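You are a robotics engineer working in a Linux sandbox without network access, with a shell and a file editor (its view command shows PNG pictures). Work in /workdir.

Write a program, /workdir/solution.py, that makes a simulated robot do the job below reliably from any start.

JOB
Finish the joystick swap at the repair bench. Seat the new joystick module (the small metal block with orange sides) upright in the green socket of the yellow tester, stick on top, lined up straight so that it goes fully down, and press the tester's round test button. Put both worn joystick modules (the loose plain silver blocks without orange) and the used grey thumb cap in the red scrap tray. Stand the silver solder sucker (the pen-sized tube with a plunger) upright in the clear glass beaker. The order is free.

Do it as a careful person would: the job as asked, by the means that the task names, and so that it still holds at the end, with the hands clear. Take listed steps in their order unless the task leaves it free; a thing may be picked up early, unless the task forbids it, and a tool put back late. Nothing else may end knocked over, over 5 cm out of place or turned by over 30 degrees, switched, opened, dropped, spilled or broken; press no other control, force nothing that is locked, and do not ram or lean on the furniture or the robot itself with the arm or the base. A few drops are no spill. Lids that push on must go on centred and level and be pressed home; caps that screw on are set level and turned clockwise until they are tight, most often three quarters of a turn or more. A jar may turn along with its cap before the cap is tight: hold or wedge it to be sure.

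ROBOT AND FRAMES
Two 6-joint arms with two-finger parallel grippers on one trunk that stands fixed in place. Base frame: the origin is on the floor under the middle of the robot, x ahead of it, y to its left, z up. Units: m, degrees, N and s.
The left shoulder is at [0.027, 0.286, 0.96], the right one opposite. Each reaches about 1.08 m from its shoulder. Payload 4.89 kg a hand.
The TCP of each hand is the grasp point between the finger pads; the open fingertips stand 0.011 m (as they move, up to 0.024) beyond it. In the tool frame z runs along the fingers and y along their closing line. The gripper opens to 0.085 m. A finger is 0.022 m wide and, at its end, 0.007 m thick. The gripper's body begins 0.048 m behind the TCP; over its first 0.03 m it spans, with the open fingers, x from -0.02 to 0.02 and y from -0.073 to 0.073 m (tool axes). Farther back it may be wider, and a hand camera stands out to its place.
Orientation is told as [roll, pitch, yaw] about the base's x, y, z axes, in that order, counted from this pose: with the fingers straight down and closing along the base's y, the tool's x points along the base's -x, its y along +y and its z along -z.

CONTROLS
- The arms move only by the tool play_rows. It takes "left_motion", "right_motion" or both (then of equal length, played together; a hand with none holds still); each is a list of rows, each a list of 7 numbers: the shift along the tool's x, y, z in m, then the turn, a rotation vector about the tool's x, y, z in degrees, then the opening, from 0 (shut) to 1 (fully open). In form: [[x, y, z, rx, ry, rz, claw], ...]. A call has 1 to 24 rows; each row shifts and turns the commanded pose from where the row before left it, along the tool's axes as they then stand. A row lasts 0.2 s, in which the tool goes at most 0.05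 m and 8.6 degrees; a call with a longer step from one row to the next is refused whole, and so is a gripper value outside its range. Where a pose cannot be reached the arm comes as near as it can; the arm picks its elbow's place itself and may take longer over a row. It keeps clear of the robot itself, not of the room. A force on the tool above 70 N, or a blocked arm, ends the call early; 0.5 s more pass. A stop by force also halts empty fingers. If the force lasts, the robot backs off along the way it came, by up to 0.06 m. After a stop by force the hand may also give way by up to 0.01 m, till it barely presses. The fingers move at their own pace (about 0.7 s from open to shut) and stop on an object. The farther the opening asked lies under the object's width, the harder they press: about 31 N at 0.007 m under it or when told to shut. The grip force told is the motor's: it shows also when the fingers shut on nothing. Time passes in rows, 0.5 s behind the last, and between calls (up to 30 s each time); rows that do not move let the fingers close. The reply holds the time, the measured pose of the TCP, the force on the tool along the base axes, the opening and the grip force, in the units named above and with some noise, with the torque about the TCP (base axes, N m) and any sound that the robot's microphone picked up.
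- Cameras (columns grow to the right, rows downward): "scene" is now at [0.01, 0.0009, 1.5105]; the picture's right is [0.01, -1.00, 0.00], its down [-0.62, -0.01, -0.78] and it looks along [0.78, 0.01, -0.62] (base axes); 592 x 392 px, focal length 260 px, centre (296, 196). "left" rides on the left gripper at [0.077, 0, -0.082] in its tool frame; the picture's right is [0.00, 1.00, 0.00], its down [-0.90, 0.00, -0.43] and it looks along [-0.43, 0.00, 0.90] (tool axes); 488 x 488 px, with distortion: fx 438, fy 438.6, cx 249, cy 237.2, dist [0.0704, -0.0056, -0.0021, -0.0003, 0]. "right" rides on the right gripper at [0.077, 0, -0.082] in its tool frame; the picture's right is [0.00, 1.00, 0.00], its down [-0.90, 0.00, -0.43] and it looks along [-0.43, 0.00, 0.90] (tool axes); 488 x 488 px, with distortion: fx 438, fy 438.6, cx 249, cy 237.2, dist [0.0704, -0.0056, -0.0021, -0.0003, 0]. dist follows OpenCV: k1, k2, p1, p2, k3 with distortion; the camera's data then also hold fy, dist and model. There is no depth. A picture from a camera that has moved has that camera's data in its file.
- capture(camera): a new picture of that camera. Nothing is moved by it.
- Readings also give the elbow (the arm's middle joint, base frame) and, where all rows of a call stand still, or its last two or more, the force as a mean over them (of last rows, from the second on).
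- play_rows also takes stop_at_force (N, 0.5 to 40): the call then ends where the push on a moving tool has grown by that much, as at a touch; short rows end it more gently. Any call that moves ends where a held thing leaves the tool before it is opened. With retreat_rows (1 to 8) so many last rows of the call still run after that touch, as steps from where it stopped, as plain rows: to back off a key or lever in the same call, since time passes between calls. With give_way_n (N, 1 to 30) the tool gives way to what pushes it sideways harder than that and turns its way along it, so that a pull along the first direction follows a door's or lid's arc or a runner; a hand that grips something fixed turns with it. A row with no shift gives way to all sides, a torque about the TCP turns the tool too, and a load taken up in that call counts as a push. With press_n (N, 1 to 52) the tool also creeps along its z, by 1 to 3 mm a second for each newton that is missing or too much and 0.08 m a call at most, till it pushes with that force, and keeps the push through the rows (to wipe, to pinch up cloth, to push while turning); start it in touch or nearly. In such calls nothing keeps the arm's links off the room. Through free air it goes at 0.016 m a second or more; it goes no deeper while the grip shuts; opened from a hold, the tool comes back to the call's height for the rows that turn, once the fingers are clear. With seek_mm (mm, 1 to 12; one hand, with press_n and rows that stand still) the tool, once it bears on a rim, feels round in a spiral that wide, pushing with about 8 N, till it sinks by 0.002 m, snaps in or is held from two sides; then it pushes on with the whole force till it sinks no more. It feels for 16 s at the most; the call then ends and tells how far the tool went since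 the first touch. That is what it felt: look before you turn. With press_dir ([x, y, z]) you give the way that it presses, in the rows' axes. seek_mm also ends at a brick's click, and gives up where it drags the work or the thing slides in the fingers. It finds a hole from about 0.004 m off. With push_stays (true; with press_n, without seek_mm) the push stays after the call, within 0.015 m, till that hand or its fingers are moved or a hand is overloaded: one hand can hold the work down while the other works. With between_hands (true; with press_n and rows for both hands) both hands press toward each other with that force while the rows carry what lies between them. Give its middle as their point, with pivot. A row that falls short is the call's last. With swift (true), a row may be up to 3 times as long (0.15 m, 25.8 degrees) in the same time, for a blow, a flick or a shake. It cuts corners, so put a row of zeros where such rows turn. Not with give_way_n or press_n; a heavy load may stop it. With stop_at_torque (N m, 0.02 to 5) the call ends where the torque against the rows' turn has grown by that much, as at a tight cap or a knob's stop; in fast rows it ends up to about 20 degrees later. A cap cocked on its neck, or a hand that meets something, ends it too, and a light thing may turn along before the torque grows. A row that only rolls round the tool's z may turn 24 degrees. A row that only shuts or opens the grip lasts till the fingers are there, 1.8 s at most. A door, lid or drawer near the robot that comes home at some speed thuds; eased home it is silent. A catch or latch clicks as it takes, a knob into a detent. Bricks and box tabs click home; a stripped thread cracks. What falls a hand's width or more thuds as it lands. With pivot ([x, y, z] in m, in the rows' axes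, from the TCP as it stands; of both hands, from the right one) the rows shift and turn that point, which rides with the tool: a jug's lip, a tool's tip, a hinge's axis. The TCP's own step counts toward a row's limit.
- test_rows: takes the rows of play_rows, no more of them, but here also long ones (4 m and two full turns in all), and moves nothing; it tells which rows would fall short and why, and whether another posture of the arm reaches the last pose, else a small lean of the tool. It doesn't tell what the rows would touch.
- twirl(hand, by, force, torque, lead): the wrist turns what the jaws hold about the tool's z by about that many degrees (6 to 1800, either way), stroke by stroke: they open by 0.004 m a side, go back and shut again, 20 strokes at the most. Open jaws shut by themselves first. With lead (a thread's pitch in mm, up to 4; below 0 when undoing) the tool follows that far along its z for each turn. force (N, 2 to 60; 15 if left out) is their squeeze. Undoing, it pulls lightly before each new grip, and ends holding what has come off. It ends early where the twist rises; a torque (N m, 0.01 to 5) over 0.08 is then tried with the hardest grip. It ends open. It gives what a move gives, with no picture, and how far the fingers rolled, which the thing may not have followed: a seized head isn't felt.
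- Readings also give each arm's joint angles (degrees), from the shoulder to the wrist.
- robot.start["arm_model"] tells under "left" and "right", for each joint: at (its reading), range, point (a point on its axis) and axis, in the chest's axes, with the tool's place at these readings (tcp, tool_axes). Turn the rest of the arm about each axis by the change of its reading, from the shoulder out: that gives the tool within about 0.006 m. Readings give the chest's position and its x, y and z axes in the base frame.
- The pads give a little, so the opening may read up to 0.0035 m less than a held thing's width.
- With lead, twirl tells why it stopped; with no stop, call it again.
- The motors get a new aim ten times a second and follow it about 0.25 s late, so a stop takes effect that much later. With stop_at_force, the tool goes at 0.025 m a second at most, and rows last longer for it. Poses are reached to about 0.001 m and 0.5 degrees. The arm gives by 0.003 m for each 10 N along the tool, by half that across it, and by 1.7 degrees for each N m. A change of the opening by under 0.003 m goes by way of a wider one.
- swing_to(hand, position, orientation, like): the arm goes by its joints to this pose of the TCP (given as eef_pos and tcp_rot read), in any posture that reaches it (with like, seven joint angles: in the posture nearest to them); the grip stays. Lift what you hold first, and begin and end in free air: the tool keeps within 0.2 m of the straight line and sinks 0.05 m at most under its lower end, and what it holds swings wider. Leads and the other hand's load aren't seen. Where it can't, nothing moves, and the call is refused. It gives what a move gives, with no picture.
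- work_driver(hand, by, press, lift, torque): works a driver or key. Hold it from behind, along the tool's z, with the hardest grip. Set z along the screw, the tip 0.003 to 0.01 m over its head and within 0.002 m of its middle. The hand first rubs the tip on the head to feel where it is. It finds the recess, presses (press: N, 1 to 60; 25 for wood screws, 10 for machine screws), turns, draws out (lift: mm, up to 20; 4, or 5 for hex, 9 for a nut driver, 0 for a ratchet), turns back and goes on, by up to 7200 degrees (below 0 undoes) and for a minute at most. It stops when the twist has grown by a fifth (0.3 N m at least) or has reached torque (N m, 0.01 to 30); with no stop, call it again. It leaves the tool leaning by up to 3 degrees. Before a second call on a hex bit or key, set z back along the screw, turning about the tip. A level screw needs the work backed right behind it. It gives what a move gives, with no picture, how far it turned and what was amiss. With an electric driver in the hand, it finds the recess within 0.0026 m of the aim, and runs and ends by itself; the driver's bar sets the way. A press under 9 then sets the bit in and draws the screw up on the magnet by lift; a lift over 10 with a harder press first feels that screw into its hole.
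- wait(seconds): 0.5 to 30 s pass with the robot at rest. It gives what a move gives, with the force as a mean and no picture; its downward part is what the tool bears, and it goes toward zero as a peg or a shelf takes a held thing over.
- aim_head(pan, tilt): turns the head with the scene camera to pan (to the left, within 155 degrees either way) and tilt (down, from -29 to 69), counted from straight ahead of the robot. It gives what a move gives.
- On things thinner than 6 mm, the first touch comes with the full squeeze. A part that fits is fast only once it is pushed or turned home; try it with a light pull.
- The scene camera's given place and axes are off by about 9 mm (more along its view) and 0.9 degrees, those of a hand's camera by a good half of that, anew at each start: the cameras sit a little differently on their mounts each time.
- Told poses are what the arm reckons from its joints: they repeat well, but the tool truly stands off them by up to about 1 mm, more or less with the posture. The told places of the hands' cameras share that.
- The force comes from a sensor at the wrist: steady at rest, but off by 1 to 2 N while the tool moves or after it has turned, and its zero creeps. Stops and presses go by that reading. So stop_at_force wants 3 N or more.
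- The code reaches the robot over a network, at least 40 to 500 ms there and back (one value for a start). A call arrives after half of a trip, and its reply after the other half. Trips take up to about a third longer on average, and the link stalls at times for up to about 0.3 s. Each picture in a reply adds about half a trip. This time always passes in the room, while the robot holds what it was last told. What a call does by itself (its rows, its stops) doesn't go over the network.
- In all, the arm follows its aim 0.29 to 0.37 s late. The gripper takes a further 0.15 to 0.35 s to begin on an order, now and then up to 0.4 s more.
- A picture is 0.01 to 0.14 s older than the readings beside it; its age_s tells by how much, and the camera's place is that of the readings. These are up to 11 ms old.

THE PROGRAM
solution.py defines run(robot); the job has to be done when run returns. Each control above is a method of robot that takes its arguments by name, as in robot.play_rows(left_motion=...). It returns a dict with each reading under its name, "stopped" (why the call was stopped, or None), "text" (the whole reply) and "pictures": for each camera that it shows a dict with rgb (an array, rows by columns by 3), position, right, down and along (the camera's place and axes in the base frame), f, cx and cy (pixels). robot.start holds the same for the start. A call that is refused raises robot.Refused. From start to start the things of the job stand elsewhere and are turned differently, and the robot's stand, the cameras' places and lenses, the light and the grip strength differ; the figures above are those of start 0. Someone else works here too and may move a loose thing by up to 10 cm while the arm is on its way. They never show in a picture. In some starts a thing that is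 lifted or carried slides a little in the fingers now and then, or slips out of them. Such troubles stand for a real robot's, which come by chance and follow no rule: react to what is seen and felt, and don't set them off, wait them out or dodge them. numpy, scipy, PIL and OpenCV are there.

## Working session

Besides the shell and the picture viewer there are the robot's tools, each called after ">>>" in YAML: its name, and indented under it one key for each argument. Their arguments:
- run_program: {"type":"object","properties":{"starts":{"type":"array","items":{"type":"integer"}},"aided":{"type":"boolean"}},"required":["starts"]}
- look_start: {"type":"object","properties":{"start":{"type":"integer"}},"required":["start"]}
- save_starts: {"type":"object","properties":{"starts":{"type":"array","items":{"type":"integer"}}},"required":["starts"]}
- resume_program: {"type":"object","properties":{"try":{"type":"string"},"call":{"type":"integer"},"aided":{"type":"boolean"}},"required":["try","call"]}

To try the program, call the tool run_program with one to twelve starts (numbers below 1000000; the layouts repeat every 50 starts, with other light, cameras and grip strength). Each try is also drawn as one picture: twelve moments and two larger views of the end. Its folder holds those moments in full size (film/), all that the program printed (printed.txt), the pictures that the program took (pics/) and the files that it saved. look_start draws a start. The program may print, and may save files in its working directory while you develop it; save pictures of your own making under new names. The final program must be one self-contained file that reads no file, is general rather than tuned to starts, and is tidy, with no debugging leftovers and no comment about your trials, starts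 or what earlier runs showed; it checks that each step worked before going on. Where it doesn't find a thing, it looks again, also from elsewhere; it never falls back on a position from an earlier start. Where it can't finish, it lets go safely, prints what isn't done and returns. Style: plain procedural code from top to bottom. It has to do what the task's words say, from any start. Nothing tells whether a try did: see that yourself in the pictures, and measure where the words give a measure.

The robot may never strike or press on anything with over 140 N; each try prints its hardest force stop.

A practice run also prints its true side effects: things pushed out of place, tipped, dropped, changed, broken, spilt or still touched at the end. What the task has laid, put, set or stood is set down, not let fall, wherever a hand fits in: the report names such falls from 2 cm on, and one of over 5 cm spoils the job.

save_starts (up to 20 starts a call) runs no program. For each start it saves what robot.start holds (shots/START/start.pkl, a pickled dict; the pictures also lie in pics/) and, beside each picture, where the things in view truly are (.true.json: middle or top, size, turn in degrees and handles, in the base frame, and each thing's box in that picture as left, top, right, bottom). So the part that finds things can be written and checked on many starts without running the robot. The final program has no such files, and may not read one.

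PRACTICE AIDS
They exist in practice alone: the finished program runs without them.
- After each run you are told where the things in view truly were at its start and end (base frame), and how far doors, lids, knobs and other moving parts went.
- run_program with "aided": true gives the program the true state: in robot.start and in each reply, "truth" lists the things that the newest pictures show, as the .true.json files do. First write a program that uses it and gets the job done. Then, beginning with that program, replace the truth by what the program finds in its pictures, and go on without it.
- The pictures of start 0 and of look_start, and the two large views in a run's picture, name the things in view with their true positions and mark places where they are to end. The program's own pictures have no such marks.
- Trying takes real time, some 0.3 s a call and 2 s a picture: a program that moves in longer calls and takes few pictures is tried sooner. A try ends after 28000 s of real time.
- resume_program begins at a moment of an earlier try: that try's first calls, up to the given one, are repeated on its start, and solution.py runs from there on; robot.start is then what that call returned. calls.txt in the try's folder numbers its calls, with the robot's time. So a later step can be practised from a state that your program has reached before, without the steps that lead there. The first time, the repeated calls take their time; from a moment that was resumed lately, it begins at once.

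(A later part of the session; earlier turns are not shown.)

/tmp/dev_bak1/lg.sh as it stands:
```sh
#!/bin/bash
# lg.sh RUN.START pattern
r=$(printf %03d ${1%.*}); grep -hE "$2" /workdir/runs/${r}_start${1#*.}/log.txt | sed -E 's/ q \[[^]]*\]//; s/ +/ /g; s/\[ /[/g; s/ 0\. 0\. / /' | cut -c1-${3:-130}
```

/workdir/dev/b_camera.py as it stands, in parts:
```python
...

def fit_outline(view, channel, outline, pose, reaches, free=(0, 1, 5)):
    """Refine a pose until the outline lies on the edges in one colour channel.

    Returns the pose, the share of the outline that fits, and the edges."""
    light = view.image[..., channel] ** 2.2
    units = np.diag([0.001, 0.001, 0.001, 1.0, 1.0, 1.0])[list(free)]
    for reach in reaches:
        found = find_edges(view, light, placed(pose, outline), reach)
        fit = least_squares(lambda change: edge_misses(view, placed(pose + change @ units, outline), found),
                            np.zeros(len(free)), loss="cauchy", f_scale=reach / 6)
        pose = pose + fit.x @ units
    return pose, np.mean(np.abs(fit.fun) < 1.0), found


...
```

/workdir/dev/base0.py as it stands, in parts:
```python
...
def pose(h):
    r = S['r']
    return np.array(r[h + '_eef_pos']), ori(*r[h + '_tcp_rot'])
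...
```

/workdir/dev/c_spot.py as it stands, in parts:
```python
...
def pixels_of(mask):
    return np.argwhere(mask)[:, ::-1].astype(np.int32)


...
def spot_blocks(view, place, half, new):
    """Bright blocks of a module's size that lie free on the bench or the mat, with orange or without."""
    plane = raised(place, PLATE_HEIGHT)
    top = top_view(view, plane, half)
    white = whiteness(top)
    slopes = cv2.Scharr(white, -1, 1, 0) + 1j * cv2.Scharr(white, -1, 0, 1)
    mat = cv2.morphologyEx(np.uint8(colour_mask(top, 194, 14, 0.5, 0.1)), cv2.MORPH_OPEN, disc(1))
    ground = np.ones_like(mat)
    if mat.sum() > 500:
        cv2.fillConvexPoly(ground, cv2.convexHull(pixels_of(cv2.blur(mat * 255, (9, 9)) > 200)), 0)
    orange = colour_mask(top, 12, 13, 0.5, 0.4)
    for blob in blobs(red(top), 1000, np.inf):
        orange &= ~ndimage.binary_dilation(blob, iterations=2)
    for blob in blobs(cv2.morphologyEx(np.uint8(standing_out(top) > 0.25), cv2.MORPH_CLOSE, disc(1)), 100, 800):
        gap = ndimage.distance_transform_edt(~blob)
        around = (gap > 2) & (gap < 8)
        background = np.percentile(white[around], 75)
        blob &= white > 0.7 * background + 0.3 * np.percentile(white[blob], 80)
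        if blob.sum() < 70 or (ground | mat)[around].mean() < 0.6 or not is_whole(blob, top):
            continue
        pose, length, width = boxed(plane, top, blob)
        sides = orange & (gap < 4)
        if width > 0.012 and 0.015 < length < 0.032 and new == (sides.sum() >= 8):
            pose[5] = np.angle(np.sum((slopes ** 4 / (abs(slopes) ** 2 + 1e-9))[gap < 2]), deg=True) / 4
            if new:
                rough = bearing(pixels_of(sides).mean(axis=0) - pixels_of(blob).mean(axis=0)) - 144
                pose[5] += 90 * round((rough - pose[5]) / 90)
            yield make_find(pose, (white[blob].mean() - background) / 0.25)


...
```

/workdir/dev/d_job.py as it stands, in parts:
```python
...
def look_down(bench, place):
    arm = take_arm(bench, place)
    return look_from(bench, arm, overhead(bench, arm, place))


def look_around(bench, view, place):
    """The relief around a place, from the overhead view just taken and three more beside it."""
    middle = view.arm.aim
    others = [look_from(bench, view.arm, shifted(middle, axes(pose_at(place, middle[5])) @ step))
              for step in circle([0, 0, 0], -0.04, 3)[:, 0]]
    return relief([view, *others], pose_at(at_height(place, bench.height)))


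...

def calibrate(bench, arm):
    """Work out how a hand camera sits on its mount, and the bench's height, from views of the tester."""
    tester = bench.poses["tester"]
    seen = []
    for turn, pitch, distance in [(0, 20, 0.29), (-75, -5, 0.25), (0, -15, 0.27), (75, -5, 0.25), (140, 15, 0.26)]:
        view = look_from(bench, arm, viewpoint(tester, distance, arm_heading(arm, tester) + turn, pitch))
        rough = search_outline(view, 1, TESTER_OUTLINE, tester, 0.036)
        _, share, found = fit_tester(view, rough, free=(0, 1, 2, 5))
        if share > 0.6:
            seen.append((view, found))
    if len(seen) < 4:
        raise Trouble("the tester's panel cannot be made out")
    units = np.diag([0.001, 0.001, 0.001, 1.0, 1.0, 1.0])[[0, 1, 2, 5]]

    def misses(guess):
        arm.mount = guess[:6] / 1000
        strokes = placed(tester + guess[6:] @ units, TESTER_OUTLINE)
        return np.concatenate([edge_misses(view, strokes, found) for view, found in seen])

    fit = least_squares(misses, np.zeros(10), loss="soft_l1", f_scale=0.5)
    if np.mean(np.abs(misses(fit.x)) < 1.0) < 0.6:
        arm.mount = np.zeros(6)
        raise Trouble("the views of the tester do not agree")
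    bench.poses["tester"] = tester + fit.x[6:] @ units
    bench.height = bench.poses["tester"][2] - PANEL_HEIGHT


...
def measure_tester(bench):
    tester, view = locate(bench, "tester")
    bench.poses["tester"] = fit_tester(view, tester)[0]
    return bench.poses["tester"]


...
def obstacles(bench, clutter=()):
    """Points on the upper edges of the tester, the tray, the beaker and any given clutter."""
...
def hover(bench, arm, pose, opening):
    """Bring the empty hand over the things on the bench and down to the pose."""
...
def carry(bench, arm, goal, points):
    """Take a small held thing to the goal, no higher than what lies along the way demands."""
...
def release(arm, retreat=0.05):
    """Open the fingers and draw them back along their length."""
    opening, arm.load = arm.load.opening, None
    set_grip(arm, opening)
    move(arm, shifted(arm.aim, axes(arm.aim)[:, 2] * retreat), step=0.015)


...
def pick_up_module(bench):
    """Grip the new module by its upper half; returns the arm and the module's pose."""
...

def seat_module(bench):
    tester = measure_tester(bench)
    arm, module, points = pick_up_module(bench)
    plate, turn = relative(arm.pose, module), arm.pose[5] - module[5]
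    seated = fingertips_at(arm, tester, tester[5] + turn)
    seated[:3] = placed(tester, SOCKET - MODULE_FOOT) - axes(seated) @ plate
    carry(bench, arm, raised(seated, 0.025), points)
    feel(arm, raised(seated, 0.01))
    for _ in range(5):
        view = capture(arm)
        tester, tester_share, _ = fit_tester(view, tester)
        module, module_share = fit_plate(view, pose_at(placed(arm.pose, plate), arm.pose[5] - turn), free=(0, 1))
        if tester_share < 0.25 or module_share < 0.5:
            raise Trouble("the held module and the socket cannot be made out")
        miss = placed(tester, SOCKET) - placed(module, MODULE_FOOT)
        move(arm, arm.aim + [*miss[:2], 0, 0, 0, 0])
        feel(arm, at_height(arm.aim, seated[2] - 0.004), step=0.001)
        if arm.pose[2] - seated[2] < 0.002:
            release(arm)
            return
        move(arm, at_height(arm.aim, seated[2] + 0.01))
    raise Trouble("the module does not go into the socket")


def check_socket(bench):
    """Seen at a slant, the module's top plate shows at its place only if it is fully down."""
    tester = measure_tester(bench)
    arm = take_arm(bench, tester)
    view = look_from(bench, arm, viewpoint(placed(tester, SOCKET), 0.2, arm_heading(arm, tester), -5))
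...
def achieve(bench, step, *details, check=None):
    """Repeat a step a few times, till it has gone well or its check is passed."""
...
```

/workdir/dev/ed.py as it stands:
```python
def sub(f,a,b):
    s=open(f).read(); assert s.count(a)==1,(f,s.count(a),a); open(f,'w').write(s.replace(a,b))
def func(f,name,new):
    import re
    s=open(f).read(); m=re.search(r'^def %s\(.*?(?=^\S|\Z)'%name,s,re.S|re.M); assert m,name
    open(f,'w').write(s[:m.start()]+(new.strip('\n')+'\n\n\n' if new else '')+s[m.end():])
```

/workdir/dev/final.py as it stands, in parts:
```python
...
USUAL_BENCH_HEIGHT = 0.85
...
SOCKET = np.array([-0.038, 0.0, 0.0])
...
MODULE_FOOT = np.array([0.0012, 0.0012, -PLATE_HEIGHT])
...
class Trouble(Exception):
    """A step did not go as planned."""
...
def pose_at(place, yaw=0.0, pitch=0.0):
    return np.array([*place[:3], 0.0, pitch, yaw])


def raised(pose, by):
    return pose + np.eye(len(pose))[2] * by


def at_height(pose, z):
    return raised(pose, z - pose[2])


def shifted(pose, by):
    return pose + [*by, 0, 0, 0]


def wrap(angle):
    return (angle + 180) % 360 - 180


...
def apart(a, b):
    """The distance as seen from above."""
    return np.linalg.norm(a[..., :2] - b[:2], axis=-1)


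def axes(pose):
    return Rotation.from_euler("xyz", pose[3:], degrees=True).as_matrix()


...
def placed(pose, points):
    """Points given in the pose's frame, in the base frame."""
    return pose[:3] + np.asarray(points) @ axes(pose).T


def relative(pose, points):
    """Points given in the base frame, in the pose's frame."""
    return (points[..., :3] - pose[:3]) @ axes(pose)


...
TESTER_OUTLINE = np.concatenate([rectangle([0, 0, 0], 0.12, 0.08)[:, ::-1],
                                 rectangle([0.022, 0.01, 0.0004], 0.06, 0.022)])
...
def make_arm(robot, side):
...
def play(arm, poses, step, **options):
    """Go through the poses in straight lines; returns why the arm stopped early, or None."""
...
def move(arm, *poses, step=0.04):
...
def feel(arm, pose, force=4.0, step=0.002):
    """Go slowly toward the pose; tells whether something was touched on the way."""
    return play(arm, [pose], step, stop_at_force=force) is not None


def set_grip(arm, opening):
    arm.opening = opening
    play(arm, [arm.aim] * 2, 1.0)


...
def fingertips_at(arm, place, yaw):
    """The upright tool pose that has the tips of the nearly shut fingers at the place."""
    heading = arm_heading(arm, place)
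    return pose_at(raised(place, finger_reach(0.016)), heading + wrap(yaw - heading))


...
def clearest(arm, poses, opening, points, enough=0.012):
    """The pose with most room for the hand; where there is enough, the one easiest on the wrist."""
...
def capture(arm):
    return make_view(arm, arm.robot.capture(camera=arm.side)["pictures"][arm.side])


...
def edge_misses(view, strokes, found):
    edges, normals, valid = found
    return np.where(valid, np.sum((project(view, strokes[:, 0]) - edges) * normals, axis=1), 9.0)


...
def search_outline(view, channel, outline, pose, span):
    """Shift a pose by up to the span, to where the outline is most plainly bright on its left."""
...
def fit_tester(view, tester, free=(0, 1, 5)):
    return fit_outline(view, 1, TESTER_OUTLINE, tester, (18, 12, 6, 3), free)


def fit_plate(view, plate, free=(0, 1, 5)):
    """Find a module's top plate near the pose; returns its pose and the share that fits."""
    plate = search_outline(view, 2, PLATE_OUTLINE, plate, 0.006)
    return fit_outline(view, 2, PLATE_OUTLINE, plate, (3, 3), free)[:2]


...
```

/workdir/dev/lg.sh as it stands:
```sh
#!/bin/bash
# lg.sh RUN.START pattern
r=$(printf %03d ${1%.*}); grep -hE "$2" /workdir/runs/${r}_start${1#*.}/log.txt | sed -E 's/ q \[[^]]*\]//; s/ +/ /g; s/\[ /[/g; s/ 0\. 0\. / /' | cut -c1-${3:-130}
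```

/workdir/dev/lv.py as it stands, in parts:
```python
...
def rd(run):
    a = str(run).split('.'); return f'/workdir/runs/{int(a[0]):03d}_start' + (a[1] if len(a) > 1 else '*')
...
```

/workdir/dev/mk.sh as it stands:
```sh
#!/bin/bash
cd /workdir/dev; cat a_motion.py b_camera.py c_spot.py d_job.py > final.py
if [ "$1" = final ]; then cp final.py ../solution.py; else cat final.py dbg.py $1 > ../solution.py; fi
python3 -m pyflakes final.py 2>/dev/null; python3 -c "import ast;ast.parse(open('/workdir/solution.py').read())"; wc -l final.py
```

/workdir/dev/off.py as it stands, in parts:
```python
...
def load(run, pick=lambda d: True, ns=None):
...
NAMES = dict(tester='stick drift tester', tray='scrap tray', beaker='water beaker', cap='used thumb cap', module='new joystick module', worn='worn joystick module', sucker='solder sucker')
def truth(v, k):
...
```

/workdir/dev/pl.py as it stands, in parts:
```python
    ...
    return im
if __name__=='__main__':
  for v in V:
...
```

View /workdir/dev/v.png

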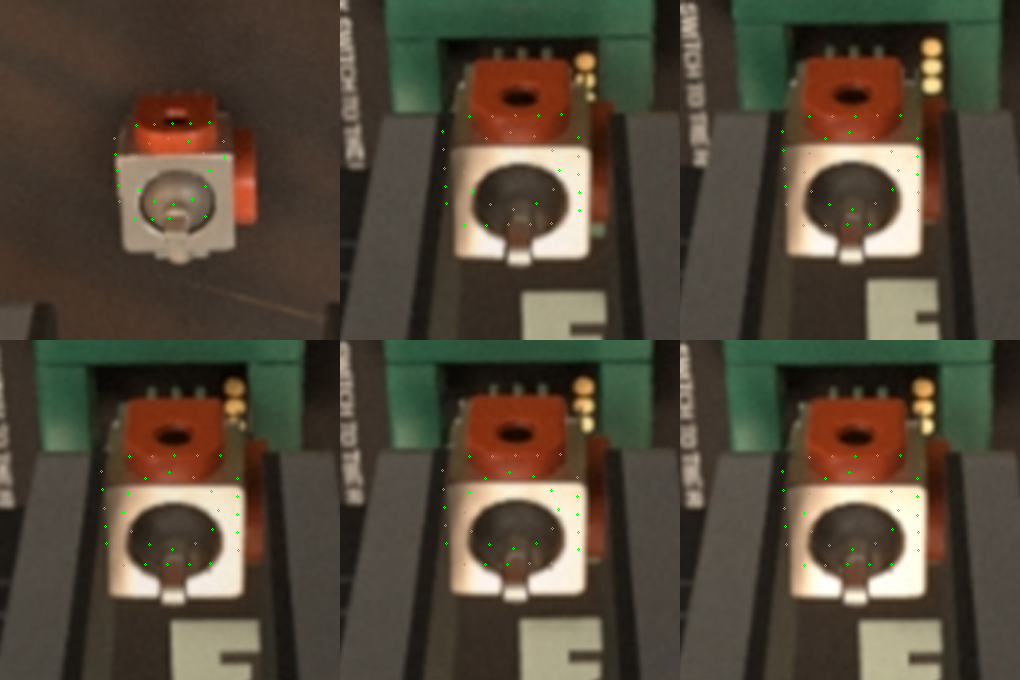

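```bash
cd /workdir/dev; cat > cal.py <<'E'
from off import *
units = np.diag([0.001, 0.001, 0.001, 1.0, 1.0, 1.0])[[0, 1, 2, 5]]
def cal(r,side,verbose=False,extra=False):
    V=list(load(r,lambda d:'calibrate' in d['stack'] and d['arm']['side']==side))[:5]
    t=at_height(truth(V[0],'tester')[0],0.8783)
    arm=SimpleNamespace(mount=np.zeros(6)); seen=[]
    for v in V:
        v.tool=v.arm.pose; v.arm=arm; v.lens0=v.lens.copy()
        seen.append((v,fit_tester(v,search_outline(v,1,TESTER_OUTLINE,t,0.036),(0,1,2,5))[2]))
    def misses(g):
        arm.mount=g[:6]/1000
        if extra:
            for v in V: v.lens=v.lens0+np.diag([g[10],g[10],0])
        s=placed(t+g[6:10]@units,TESTER_OUTLINE)
        return np.concatenate([edge_misses(v,s,f) for v,f in seen])
    fit=least_squares(misses,np.zeros(11 if extra else 10),loss='soft_l1',f_scale=0.5)
    m=misses(fit.x).reshape(5,-1)
    ages=[pickle.load(open(rd(r)+'/v%03d.pkl'%v.n,'rb'))['picture'].get('age_s') for v in V]
    print(r,side,fit.x[6:].round(2),np.sqrt((m**2).mean(1)).round(2),*([ages] if verbose else []))
    return V,fit
if __name__=='__main__':
  for side in ('left','right'): cal('16.26',side,True); cal('16.26',side,extra=True)
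  for s in (15,16,22,23,24,25,27,28,29,30,31):
    for side in ('left','right'): cal('16.%d'%s,side)
E
python3 cal.py; grep -E '^(2[0-9]|3[0-2]) play' ../runs/016_start26/log.txt | sed -E 's/ F \[[^]]*\]//' | cut -c1-170
```

```text
16.26 left [ 0.84  0.43  2.47 -1.07] [0.1  0.32 0.36 0.33 0.25] [0.031, 0.044, 0.018, 0.025, 0.026]
16.26 left [ 0.84  0.43  2.51 -1.05 -4.32] [0.13 0.32 0.35 0.31 0.24]
16.26 right [-0.61 -0.99 -0.01 -0.65] [0.16 0.16 0.14 0.22 0.22] [0.047, 0.023, 0.024, 0.045, 0.019]
16.26 right [-0.6  -0.99 -0.06 -0.67  3.61] [0.15 0.18 0.15 0.21 0.21]
16.15 left [-0.16 -0.16  2.07 -0.31] [0.14 0.21 0.32 0.24 0.14]
16.15 right [-0.57  0.17 -0.79 -0.33] [0.18 0.15 0.28 0.28 0.25]
16.16 left [ 0.01 -0.61  0.42 -0.41] [0.12 0.14 0.22 0.16 0.13]
16.16 right [-0.09  0.55  1.06 -0.76] [0.13 0.22 0.31 0.14 0.19]
16.22 left [-0.48 -0.67  1.35 -0.43] [0.1  0.16 0.15 0.17 0.13]
16.22 right [-0.52  0.47  0.01  0.3 ] [0.11 0.1  0.2  0.16 0.11]
16.23 left [-0.07 -0.04  0.76 -0.05] [0.12 0.2  0.22 0.24 0.15]
16.23 right [ 0.2   0.78 -0.18 -0.49] [0.18 0.13 0.26 0.47 0.2 ]
16.24 left [ 0.92 -0.08  1.61  0.64] [0.12 0.19 0.34 0.2  0.18]
16.24 right [ 0.51  0.1  -0.21  0.78] [0.11 0.14 0.22 0.15 0.15]
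16.25 left [0.31 0.6  0.96 0.74] [0.1  0.13 0.17 0.11 0.1 ]
16.25 right [-0.58  0.64  0.77 -0.14] [0.14 0.25 0.17 0.27 0.27]
16.27 left [0.42 0.73 0.81 0.19] [0.16 0.16 0.24 0.24 0.18]
16.27 right [-0.15 -0.18  0.53 -0.22] [0.13 0.22 0.15 0.2  0.19]
16.28 left [ 0.73 -0.73  1.05  0.42] [0.15 0.23 0.29 0.18 0.12]
16.28 right [ 0.12  0.31  0.14 -0.19] [0.09 0.19 0.21 0.21 0.19]
16.29 left [-0.53 -0.46  1.    0.21] [0.13 0.16 0.18 0.14 0.15]
16.29 right [ 0.01  0.53 -0.16  0.71] [0.13 0.14 0.18 0.14 0.15]
16.30 left [-0.11 -1.47  1.97  0.06] [0.17 0.19 0.28 0.38 0.36]
16.30 right [ 0.45 -0.65  0.65 -0.04] [0.1  0.15 0.13 0.16 0.16]
16.31 left [-1.04  0.33  1.1   0.12] [0.15 0.2  0.17 0.25 0.26]
16.31 right [ 0.32 -0.35  0.07  0.45] [0.14 0.21 0.18 0.21 0.21]
20 play_rows 37.0 left 13  [0.4983, 0.0543, 1.0628] [0.1, 25.5, -26.2] w 0.0851  q [26.3, 24.7, 0.0, 68.5, 67.7, 90.1, 0.1] 
22 play_rows 38.8 left 1  [0.4865, 0.0594, 1.0634] [0.1, 19.9, -26.6] w 0.0851  q [26.4, 19.3, 0.0, 76.0, 75.4, 90.2, -0.2] 
24 play_rows 43.0 left 13  [0.4808, 0.1085, 1.0193] [0.1, -5.1, -101.7] w 0.0851  q [19.2, 3.4, 0.0, 105.2, 109.4, 85.0, -82.4] 
26 play_rows 46.8 left 11  [0.4005, 0.1017, 1.0249] [0.1, -15.2, -26.5] w 0.0851  q [26.4, -10.5, 0.0, 122.3, 127.0, 90.1, 0.0] 
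28 play_rows 50.6 left 11  [0.443, 0.034, 1.0192] [-0.1, -5.3, 48.6] w 0.0851  q [33.3, 7.6, 0.0, 100.6, 109.1, 95.2, 81.9] 
30 play_rows 54.4 left 11  [0.4699, 0.0716, 1.0347] [0.2, 15.2, 113.5] w 0.0851  q [20.8, -0.5, 0.0, 110.6, 120.8, 79.1, 135.3] 
32 play_rows 59.6 left 17  [0.3509, 0.5202, 1.1994] [-0.1, -0.1, 0.0] w 0.0851  q [-45.0, -28.2, 0.0, 102.4, 74.3, 89.9, -45.0] 
```

```bash
cd /workdir/dev; cat > t10.py <<'E'
from off import *
import re
first=True
for r in ['14.%d'%s for s in (13,14,17,18,20,21)]+['16.%d'%s for s in (15,16,22,24,25,26,27,28,29,30,31)]:
    log=open(rd(r)+'/log.txt').read().split('\n')
    for v in list(load(r,lambda d:d['stack'][0]=='seat_module'))[:2]:
        if first: print([t for t in v.truth if t['name'] in('tester socket','new joystick module')]); first=False
        i=[k for k,l in enumerate(log) if l.startswith('%d capture'%v.n)][0]
        g=lambda key:np.array([float(x) for x in re.findall(r'\[([^\]]*)\]',[l for l in log[i:] if l.startswith(key)][0])[0].split()])
        t0,m0=g('> fit_tester'),g('> fit_plate')
        tt=truth(v,'tester'); tm=truth(v,'module')[0]; ts=[t for t in v.truth if t['name']=='tester socket'][0]
        true=(np.array(ts['top'])-placed(tm,[.0012,.0012,0]))[:2]*1000
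        o=[]
        for free in [(0,1,5),(0,1,2,5),(0,1,2,3,4,5)]:
            t,s,_=fit_tester(v,t0,free)
            sock=placed(t,SOCKET)
            m=m0.copy(); m[2]+=sock[2]-t0[2]; m[3:5]=t[3:5]
            m,s2=fit_plate(v,m)
            miss=(relative(t,placed(m,MODULE_FOOT))-SOCKET)*[1,1,0]@axes(t).T*-1000
            o.append('%5.2f %5.2f y%4.1f s%.2f'%(*(miss[:2]-true),wrap(t[5]-m[5]),s)+(' z%4.1f'%((t-t0)[2]*1000) if len(free)==4 else ' t%4.1f %4.1f'%tuple(t[3:5]) if len(free)==6 else ''))
        print(r,v.arm.side[0],'%4d'%wrap(v.arm.pose[5]),-90-tm[5],' | '.join(o))
E
python3 t10.py
```

```text
[{'name': 'new joystick module', 'centre': [0.519, 0.11, 0.9], 'size': [0.021, 0.016, 0.022], 'yaw': -90.0, 'tilt': 1, 'foot_top_z': [0.889, 0.911]}, {'name': 'tester socket', 'top': [0.52, 0.108, 0.878], 'size': [0.022, 0.017], 'yaw': -90.0}]
14.13 r   89 0.0 -0.38 -0.11 y 2.1 s0.56 | -0.40  0.01 y 2.2 s0.56 z 0.3 | -0.27  0.02 y 2.1 s0.56 t-0.2  0.2
14.13 r   89 0.0 -0.39 -0.19 y 1.9 s0.60 | -0.41 -0.12 y 2.0 s0.59 z 0.2 | -0.31 -0.11 y 1.9 s0.59 t-0.2  0.2
14.14 l  -89 0.0  0.59  0.11 y-0.1 s0.66 |  0.59  0.23 y-0.1 s0.68 z 0.4 |  0.53  0.26 y-0.1 s0.66 t 0.1 -0.0
14.17 l  -89 0.0 -0.25  0.48 y-0.7 s0.40 | -0.13  0.23 y-0.5 s0.45 z 0.7 | -0.12  0.35 y-0.6 s0.46 t-0.0 -0.3
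14.17 l  -89 0.0 -0.62  1.05 y-0.6 s0.38 | -0.52  0.75 y-0.9 s0.46 z 0.9 | -0.46  0.96 y-0.8 s0.45 t-0.1 -0.5
14.18 l   90 -1.0 -0.65  0.47 y 0.6 s0.33 | -0.24 -0.13 y-0.0 s0.59 z-1.5 |  0.02 -0.09 y-0.1 s0.59 t-0.4  0.3
14.18 l   90 -1.0 -0.23  0.35 y-0.3 s0.36 |  0.06 -0.15 y-0.6 s0.59 z-1.3 |  0.33 -0.12 y-0.7 s0.60 t-0.4  0.3
14.20 l  -89 0.0  0.24  0.26 y-0.7 s0.60 |  0.25  0.24 y-0.7 s0.60 z 0.3 |  0.19  0.09 y-0.7 s0.60 t 0.1  0.2
14.20 l  -89 0.0  0.12  0.34 y-0.6 s0.60 |  0.12  0.34 y-0.5 s0.60 z 0.2 |  0.20  0.23 y-0.6 s0.60 t-0.0  0.1
14.21 l  -89 -1.0  0.41  0.52 y-1.1 s0.35 |  0.24  0.11 y-0.9 s0.57 z 1.5 |  0.09  0.24 y-0.8 s0.56 t 0.2 -0.1
14.21 l  -89 -1.0  0.02  0.18 y-0.9 s0.47 | -0.20  0.78 y-0.7 s0.65 z 1.4 | -0.37  0.87 y-0.8 s0.65 t 0.2 -0.1
16.15 r  -90 0.0 -0.05  0.32 y 0.7 s0.57 | -0.05  0.29 y 0.7 s0.57 z 0.3 | -0.19  0.37 y 0.6 s0.57 t 0.2 -0.1
16.16 r   90 0.0 -0.13 -0.28 y 1.4 s0.60 | -0.13 -0.29 y 1.4 s0.60 z-0.0 | -0.19 -0.31 y 1.4 s0.60 t 0.1  0.0
16.22 r   89 0.0  0.27  0.37 y 1.2 s0.57 |  0.28  0.41 y 1.2 s0.57 z 0.1 |  0.26  0.41 y 1.2 s0.57 t 0.0 -0.1
16.24 l   90 -1.0  0.67 -0.74 y 1.0 s0.46 |  0.36 -0.41 y-0.5 s0.59 z 1.1 |  0.13 -0.41 y-0.3 s0.61 t 0.4  0.5
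16.24 l   90 -1.0  0.27 -0.97 y 1.7 s0.47 |  0.49 -0.53 y 0.4 s0.59 z 1.0 |  0.30 -0.52 y 0.3 s0.60 t 0.3  0.4
16.25 r  -89 -1.0  0.27 -0.12 y-0.5 s0.57 |  0.28 -0.11 y-0.5 s0.57 z-0.1 |  0.27 -0.16 y-0.6 s0.57 t 0.0  0.1
16.26 l  -91 1.0  0.05  1.52 y 1.0 s0.25 | -0.02  0.83 y 1.2 s0.47 z 2.8 | -0.39  0.68 y 1.1 s0.47 t 0.5  0.3
16.26 l  -91 1.0  1.42  0.84 y 0.4 s0.28 |  0.68  0.29 y 1.0 s0.50 z 2.7 |  0.30  0.01 y 1.0 s0.55 t 0.5  0.5
16.27 l   90 0.0 -0.24 -0.63 y 1.5 s0.56 | -0.28 -0.40 y 1.9 s0.57 z 0.5 | -0.06 -0.38 y 1.8 s0.59 t-0.4  0.0
16.28 r  -90 0.0  0.37  0.17 y 0.2 s0.69 |  0.33  0.17 y 0.2 s0.69 z 0.3 |  0.33  0.45 y 0.2 s0.69 t 0.0 -0.3
16.29 l  -89 0.0 -0.18  1.08 y-0.4 s0.33 |  0.01  0.74 y-0.6 s0.46 z 1.1 | -0.10  0.87 y-0.5 s0.46 t 0.2 -0.3
16.29 l  -89 0.0 -0.24  1.24 y-0.4 s0.34 | -0.10  0.91 y-0.5 s0.46 z 1.0 | -0.22  1.02 y-0.5 s0.46 t 0.2 -0.2
16.30 r   89 0.0  0.34  0.13 y 1.4 s0.65 |  0.33  0.11 y 1.4 s0.65 z-0.0 |  0.40  0.12 y 1.4 s0.64 t-0.1  0.2
16.31 l   89 0.0 -0.20  1.21 y 1.2 s0.49 | -0.40  1.47 y 0.7 s0.56 z 0.8 | -0.31  1.49 y 0.7 s0.56 t-0.2  0.1
```

```bash
cd /workdir/dev; ./lg.sh 16.26 'play_rows' 150 | awk '$1>=62 && $1<=76'; cat > ../solution.py <<'E'
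import numpy as np
def run(robot):
    r = robot.play_rows(left_motion=[[0, 0, -0.002, 0, 0, 0, 0], [0.001, 0.001, 0, 0, 0, 0, 0]])
    r = robot.play_rows(left_motion=[[0, 0, 0.001, 0, 0, 0, 0]] * 10, stop_at_force=4)
    print(r['clock'], r['left_eef_pos'], r['left_ft_force'])
    r = robot.play_rows(left_motion=[[0, 0, 0, 0, 0, 0, 0]] * 2, press_n=8, seek_mm=3)
    print(r['clock'], r['left_eef_pos'], r['left_ft_force'], r['stopped'], [l for l in r['text'].split('\n') if not l.startswith(('left', 'right', 'chest', 'head'))])
    c = robot.capture(camera='left')
    print([t for t in c['truth'] if t['name'] in ('new joystick module', 'tester socket')])
    r = robot.play_rows(left_motion=[[0, 0, 0, 0, 0, 0, 0]] * 2)
    print(r['clock'], r['left_eef_pos'], r['left_ft_force'])
E
```

```text
62 play_rows 120.6 left 13 4.0 [0.5574, 0.1014, 0.8829] [-0.1, 0.0, 27.7] F [0.6, 0.3, 0.3] w 0.0259 
63 play_rows 122.6 left 2 [0.5574, 0.1014, 0.883] [-0.1, 0.0, 27.7] F [0.8, 0.2, 0.7] w 0.016 
64 play_rows 124.2 left 3 [0.5574, 0.1015, 0.9466] [-0.1, 0.0, 27.7] F [-0.2, 0.2, -0.9] w 0.016 
65 play_rows 128.2 left 15 [0.4719, 0.1089, 0.9468] [0.1, -0.1, -91.3] F [0.1, 0.5, 0.2] w 0.0157 
66 play_rows 129.4 left 1 [0.4718, 0.109, 0.9369] [0.1, -0.1, -91.1] F [-0.9, 0.9, 1.6] w 0.0157 
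67 play_rows 132.1 left 8 4.0 [0.472, 0.1087, 0.922] [0.1, -0.1, -91.1] F [-0.6, -0.2, 0.3] w 0.0157 
69 play_rows 133.9 left 1 [0.4704, 0.1078, 0.9221] [0.1, -0.1, -91.1] F [-0.2, -0.6, -0.3] w 0.0157 
70 play_rows 136.2 left 15 4.0 [0.4703, 0.1074, 0.9181] [0.1, -0.1, -91.1] F [0.7, 0.2, 1.4] w 0.0157 stopped in row 7 (left hand): the force on the t
71 play_rows 137.4 left 1 [0.4704, 0.1074, 0.9222] [0.1, -0.1, -91.1] F [0.7, 0.1, 0.3] w 0.0157 
73 play_rows 139.3 left 1 [0.4725, 0.1075, 0.9222] [0.1, -0.1, -91.1] F [-0.1, 0.4, -0.2] w 0.0157 
74 play_rows 141.6 left 15 4.0 [0.4724, 0.1073, 0.9182] [0.1, -0.1, -91.1] F [-1.0, -0.7, 0.8] w 0.0157 stopped in row 7 (left hand): the force on the
75 play_rows 142.8 left 1 [0.4725, 0.1073, 0.9221] [0.1, -0.1, -91.1] F [-0.1, -1.3, 0.3] w 0.0157 
```

>>> resume_program:
  try: "016_start26"
  call: 74
  aided: true

```text
start 26: the program ran to its end; ended at 154 s after 5 calls; force stops 0; side effects: new module is still touched; picture: runs/017_start26/film.png
truly, at the start (base frame, m): new joystick module middle [0.555, 0.1, 0.861], turned 29.0 degrees; tester socket top [0.47, 0.108, 0.878], turned -90.0 degrees; drift tester test button middle [0.448, 0.048, 0.88], slid to -0.0 (shut 0.0, open 0.002); worn joystick module middle [0.812, -0.199, 0.866], turned -114.0 degrees; scrap tray top [0.528, -0.226, 0.852], turned 173.0 degrees; worn joystick module middle [0.618, -0.132, 0.857], turned -90.0 degrees; used thumb cap middle [0.382, -0.12, 0.859], turned -167.0 degrees; solder sucker middle [0.758, -0.233, 0.865], turned -82.0 degrees; water beaker middle [0.337, -0.262, 0.897], turned 80.0 degrees; scrap tray middle [0.528, -0.226, 0.867], turned 173.0 degrees; solder sucker plunger middle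 [0.648, -0.249, 0.865], slid to -0.0 (shut 0.0, open 0.036); solder sucker release button middle [0.703, -0.241, 0.876], slid to -0.0 (shut 0.0, open 0.002); stick drift tester middle [0.47, 0.07, 0.867], turned -90.0 degrees; joystick carton middle [0.736, -0.187, 0.866], turned -92.0 degrees; ring forceps middle [0.761, -0.262, 0.857], turned -90.0 degrees; forceps arm middle [0.749, -0.281, 0.857], turned to 0.0 degrees (shut 0.0, open 32.0)
truly, at the end (base frame, m): new joystick module middle [0.469, 0.109, 0.889], turned -91.0 degrees; tester socket top [0.469, 0.109, 0.878], turned -90.0 degrees; drift tester test button middle [0.447, 0.049, 0.88], slid to -0.0 (shut 0.0, open 0.002); scrap tray top [0.528, -0.226, 0.852], turned 173.0 degrees; used thumb cap middle [0.382, -0.12, 0.859], turned -167.0 degrees; solder sucker middle [0.758, -0.233, 0.865], turned -82.0 degrees; water beaker middle [0.337, -0.262, 0.897], turned 80.0 degrees; stick drift tester middle [0.469, 0.071, 0.867], turned -90.0 degrees; tweezers middle [0.641, 0.082, 0.853], turned -90.0 degrees; tweezers leg middle [0.646, 0.08, 0.853], turned to -0.0 degrees (shut 0.0, open 4.0); pry tool middle [0.666, 0.095, 0.852], turned -94.0 degrees; controller front shell middle [0.739, -0.062, 0.871], turned -90.0 degrees; scrap tray middle [0.528, -0.226, 0.867], turned 173.0 degrees; controller chassis middle [0.783, -0.05, 0.928], turned -90.0 degrees; holder cradle middle [0.815, -0.071, 0.898], turned to -0.0 degrees (shut 0.0, open 40.0); controller main board middle [0.828, -0.065, 0.924], turned -90.0 degrees
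truly, parts that move: drift tester test button slides from 0 (shut) to 2 (open) mm: -0 at the start, -0 to -0 on the way, -0 at the end; solder sucker plunger slides from 0 (shut) to 36 (open) mm: -0 at the start, -0 to -0 on the way, -0 at the end; solder sucker release button slides from 0 (shut) to 2 (open) mm: -0 at the start, -0 to -0 on the way, -0 at the end; forceps arm turns from 0 (shut) to 32 (open) degrees: 0 at the start, 0 to 0 on the way, 0 at the end; tweezers leg turns from 0 (shut) to 4 (open) degrees: -0 at the start, -0 to -0 on the way, -0 at the end; long jaw clamp screw turns from 0 (shut) to 720 (open) degrees: 1.3 at the start, 1.3 to 1.3 on the way, 1.3 at the end; short jaw clamp screw turns from 0 (shut) to 63 (open) degrees: 1.5 at the start, 1.5 to 1.5 on the way, 1.5 at the end; short holder jaw slides from 0 (shut) to 1 (open) mm: 0 at the start, 0 to 0 on the way, 0 at the end
145.0 [0.4729, 0.108, 0.918] [0.0, 0.6, 0.0]
151.5 [0.4699, 0.1069, 0.911] [-0.7, 0.0, 1.9] stopped in row 2 (left hand): it sank and bears again, or is held from two sides; the commanded pose is now the measured one ['clock: 151.5', 'the left tool went since the first touch: [-0.0031, -0.001, -0.007]', 'stopped in row 2 (left hand): it sank and bears again, or is held from two sides; the commanded pose is now the measured one']
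[{'name': 'new joystick module', 'centre': [0.469, 0.109, 0.889], 'size': [0.021, 0.016, 0.022], 'yaw': -91.0, 'tilt': 0, 'foot_top_z': [0.878, 0.9]}, {'name': 'tester socket', 'top': [0.469, 0.109, 0.878], 'size': [0.022, 0.017], 'yaw': -90.0}]
153.4 [0.4699, 0.1068, 0.911] [-0.4, -0.1, 0.6]
```

```bash
cd /workdir/dev; cat > slides.py <<'E'
from off import *
for d in sorted(sum([glob.glob('/workdir/runs/%03d_start*'%int(a)) for a in sys.argv[1:]],[])):
    o=[];seen=set()
    for f in sorted(glob.glob(d+'/v*.pkl')):
        p=pickle.load(open(f,'rb'))
        if p['width']<0.024 and p['width']>0.003:
            T=[t for t in p['truth'] if t['name'] in (NAMES['cap'],NAMES['module'],NAMES['worn']) and np.linalg.norm(np.array(t['centre'])-p['tool'][:3])<0.04]
            for t in T:
                k=t['name'][0]+str(t['size'][0])[-2:]
                if k not in seen: seen.add(k); o.append('%s t%3d %3.0f%3.0f%4.0f'%(k,t['tilt'],*relative(p['tool'],np.array(t['centre']))*1000))
        elif p['stack'][0]=='stand_sucker':
            o+=['s%d'%t['tilt'] for t in p['truth'] if t['name']=='solder sucker']
    print(d[-11:].ljust(12),' | '.join(o))
E
python3 slides.py 13 14 16
```

```text
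013_start12  n21 t  1   3 -0 -22 | s80 | s79
013_start35  n21 t  0  -1  0 -22 | s80 | s80
/013_start5  n21 t  1   2 -0 -22 | s82 | s82
/013_start7  n21 t  0   1  0 -23 | s84 | s84
014_start13  n21 t  1  -0  0 -23 | u25 t  0   0 -0 -24 | w21 t178   1 -0 -24 | w19 t 90  -0  0 -22 | s80 | s62
014_start14  n21 t  1  -0  1 -24 | u25 t  1  -3  0 -22 | w21 t178   0  0 -22 | w19 t 90  -0  0 -20 | s83 | s62
014_start15  
014_start16  n21 t  2   3  1 -23 | u25 t  0  -1 -1 -22 | w21 t177  -1 -0 -17 | w19 t 90  -1 -0 -22 | s80 | s80 | s80 | s80 | s80
014_start17  n21 t  1   2  0 -23 | u25 t  1  -0  0 -25 | w21 t179   0 -0 -25 | w19 t 90  -1 -0 -21 | s80 | s61
014_start18  n21 t  1  -0 -1 -23 | u25 t  0  -1  0 -20 | w21 t178   1  0 -18 | w19 t 90   1 -0 -21 | s80 | s62
014_start20  n21 t  1   2  1 -22 | u25 t  1  -1  1 -24 | w21 t179   2  1 -24 | w19 t 90  -0  1 -20 | s80 | s63
014_start21  n21 t  0  -0  0 -23 | u25 t  0   0  0 -25 | w21 t178  -0  1 -23 | w19 t 90  -0  1 -20 | s80 | s62
016_start15  n21 t  1   2  1 -22 | u25 t  1   2 -1 -26 | w21 t177   1 -1 -20 | w19 t 90   0 -0 -19 | s80 | s62
016_start16  n21 t  0  -2 -0 -23 | u25 t  0  -1 -1 -19 | w21 t179  -0 -1 -19 | w19 t 91  -1 -0 -22 | s88 | s86 | s61
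016_start22  n21 t  2  -2 -2 -22 | u25 t  1  -1 -1 -22 | w21 t179   2 -1 -20 | w19 t 92  -0 -1 -22 | s84 | s62
016_start23  
016_start24  n21 t  1  -2 -0 -21 | u25 t  0  -0  0 -25 | w21 t178   0 -0 -24 | w19 t 90  -1  0 -21 | s80 | s62
016_start25  n21 t  1   2  0 -23 | u25 t  0   0 -0 -25 | w21 t177  -1  0 -24 | w19 t 90   2 -1 -20 | s80 | s62
016_start26  n21 t  1  -2 -1 -22 | u25 t  0   1 -0 -23 | w21 t178   2  0 -22 | w19 t 90   0  0 -20 | s80 | s62
016_start27  n21 t  0  -3 -1 -22 | u25 t  0  -0 -0 -24 | w21 t180   2  0 -29 | w19 t 90   1  1 -22 | s84 | s62
016_start28  n21 t  1   0  1 -22 | u25 t  0  -2 -0 -24 | w21 t178   1 -0 -22 | w19 t 90  -1 -0 -20 | s84 | s62
016_start29  n21 t  1  -0 -0 -22 | u25 t  0   0 -0 -26 | w21 t178   0 -1 -24 | w19 t 90  -1 -0 -20 | s80 | s63
016_start30  n21 t  1  -1 -1 -24 | u25 t  0   0  0 -25 | w21 t178   1  0 -22 | w19 t 90  -1  1 -21 | s80 | s62
016_start31  n21 t  2  -2 -0 -24 | u25 t  0   1 -1 -23 | w21 t179   2  0 -20 | w19 t 90   1 -1 -20 | s80 | s62
```

```bash
cd /workdir/dev; python3 - <<'E'
from ed import *
sub('c_spot.py','''    ground = np.ones_like(mat)
    if mat.sum() > 500:
        cv2.fillConvexPoly(ground, cv2.convexHull(pixels_of(cv2.blur(mat * 255, (9, 9)) > 200)), 0)
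''','''    ground = np.ones_like(mat)
    surely_mat = cv2.blur(mat * 255, (9, 9)) > 200
    if surely_mat.any():
        cv2.fillConvexPoly(ground, cv2.convexHull(pixels_of(surely_mat)), 0)
''')
func('b_camera.py','fit_tester','''
def fit_tester(view, tester):
    return fit_outline(view, 1, TESTER_OUTLINE, tester, (18, 12, 6, 3), free=(0, 1, 2, 5))
''')
sub('b_camera.py','reaches, free=(0, 1, 5)):','reaches, free):')
f='d_job.py'
sub(f,"fit_tester(view, rough, free=(0, 1, 2, 5))","fit_tester(view, rough)")
sub(f,'''bench.poses["tester"] = fit_tester(view, tester)[0]''','''bench.poses["tester"] = fit_outline(view, 1, TESTER_OUTLINE, tester, (12, 6, 3), free=(0, 1, 5))[0]''')
func(f,'seat_module','''
def seat_module(bench):
    tester = measure_tester(bench)
    arm, module, points = pick_up_module(bench)
    plate, turn = relative(arm.pose, module), arm.pose[5] - module[5]
    seated = fingertips_at(arm, tester, tester[5] + turn)
    seated[:3] = placed(tester, SOCKET - MODULE_FOOT) - axes(seated) @ plate
    carry(bench, arm, raised(seated, 0.025), points)
    feel(arm, raised(seated, 0.01))
    for tries in range(4):
        # Module and socket are measured in one picture, so the camera's errors cancel.
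        view = capture(arm)
        seen, tester_share, _ = fit_tester(view, tester)
        module = raised(pose_at(placed(arm.pose, plate), arm.pose[5] - turn), seen[2] - tester[2])
        module, module_share = fit_plate(view, module, free=(0, 1))
        if tester_share < 0.25 or module_share < 0.4:
            raise Trouble("the held module and the socket cannot be made out")
        miss = placed(seen, SOCKET) - placed(module, MODULE_FOOT)
        move(arm, shifted(arm.aim, at_height(miss, 0)))
        feel(arm, at_height(arm.aim, seated[2] - 0.004), step=0.001)
        if tries and arm.pose[2] - seated[2] > 0.002:
            play(arm, [arm.aim] * 2, 1.0, press_n=8, seek_mm=3)
        if arm.pose[2] - seated[2] < 0.002:
            release(arm)
            return
        move(arm, at_height(arm.aim, seated[2] + 0.01))
    raise Trouble("the module does not go into the socket")
''')
E
cat > x2.py <<'E'
def _run(robot):
    bench = SimpleNamespace(robot=robot, arms=[make_arm(robot, "right"), make_arm(robot, "left")],
                            height=USUAL_BENCH_HEIGHT, poses={}, views=[], surveys=0, tray_contents=None)
    achieve(bench, get_bearings)
    rng = np.random.default_rng(int(robot.start['left_eef_pos'][0] * 1e4))
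    def tr(name, near):
        v = look_down(bench, near)
        return min([t for t in robot.truth if t['name'] == name and 'centre' in t], key=lambda t: apart(np.array(t['centre']), near)), v
    for key, name, depth in [('new joystick module',) * 2 + (0.0085,), ('used thumb cap',) * 2 + (0.008,), ('worn joystick module0.019', 'worn joystick module', 0.004)]:
        near = pose_at(robot.known[key]); home = near.copy()
        for h, d, pitch in [(0.025, 0, 0), (0.045, 0, 0), (0.063, 0, 0), (0.045, 0.05, 0), (0.063, 0.05, 0), (0.063, 0.05, 0), (0.03, 0, 65)]:
            t, v = tr(name, near); near = pose_at(t['centre'], t['yaw'])
            if (t['tilt'] > 20) and 'worn' not in name: break
            arm = v.arm
            g = clearest(arm, [fingertips_at(arm, at_height(near, 0.85 + depth), near[5] + k) for k in (0, 180)], 0.032, obstacles(bench))
            hover(bench, arm, g, 0.032); set_grip(arm, 0)
            if d:
                u = (home - near)[:3] + [1e-4, 0, 0]; u[2] = 0; u /= np.linalg.norm(u)
                move(arm, raised(g, h), shifted(raised(g, h), -u * 0.075))
                arm.opening = 0.032; move(arm, shifted(raised(g, h), u * 0.075), step=0.025)
            elif pitch:
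                p = raised(g, 0.06); move(arm, p); p[4] = pitch; move(arm, p, raised(p, -0.035)); set_grip(arm, 0.032); move(arm, raised(p, 0.1))
            else:
                move(arm, raised(g, h)); set_grip(arm, 0.032)
            t2, v = tr(name, near)
            print(name, h, d, pitch, '->', np.round((np.array(t2['centre']) - t['centre']) * 1000), t2['tilt'])
            near = pose_at(t2['centre'])
            if 'worn' in name and h > 0.06: break
        t, v = tr(name, near); name = key
        look_around(bench, v, near)
E
./mk.sh x2.py
```

```text
1023 final.py
```

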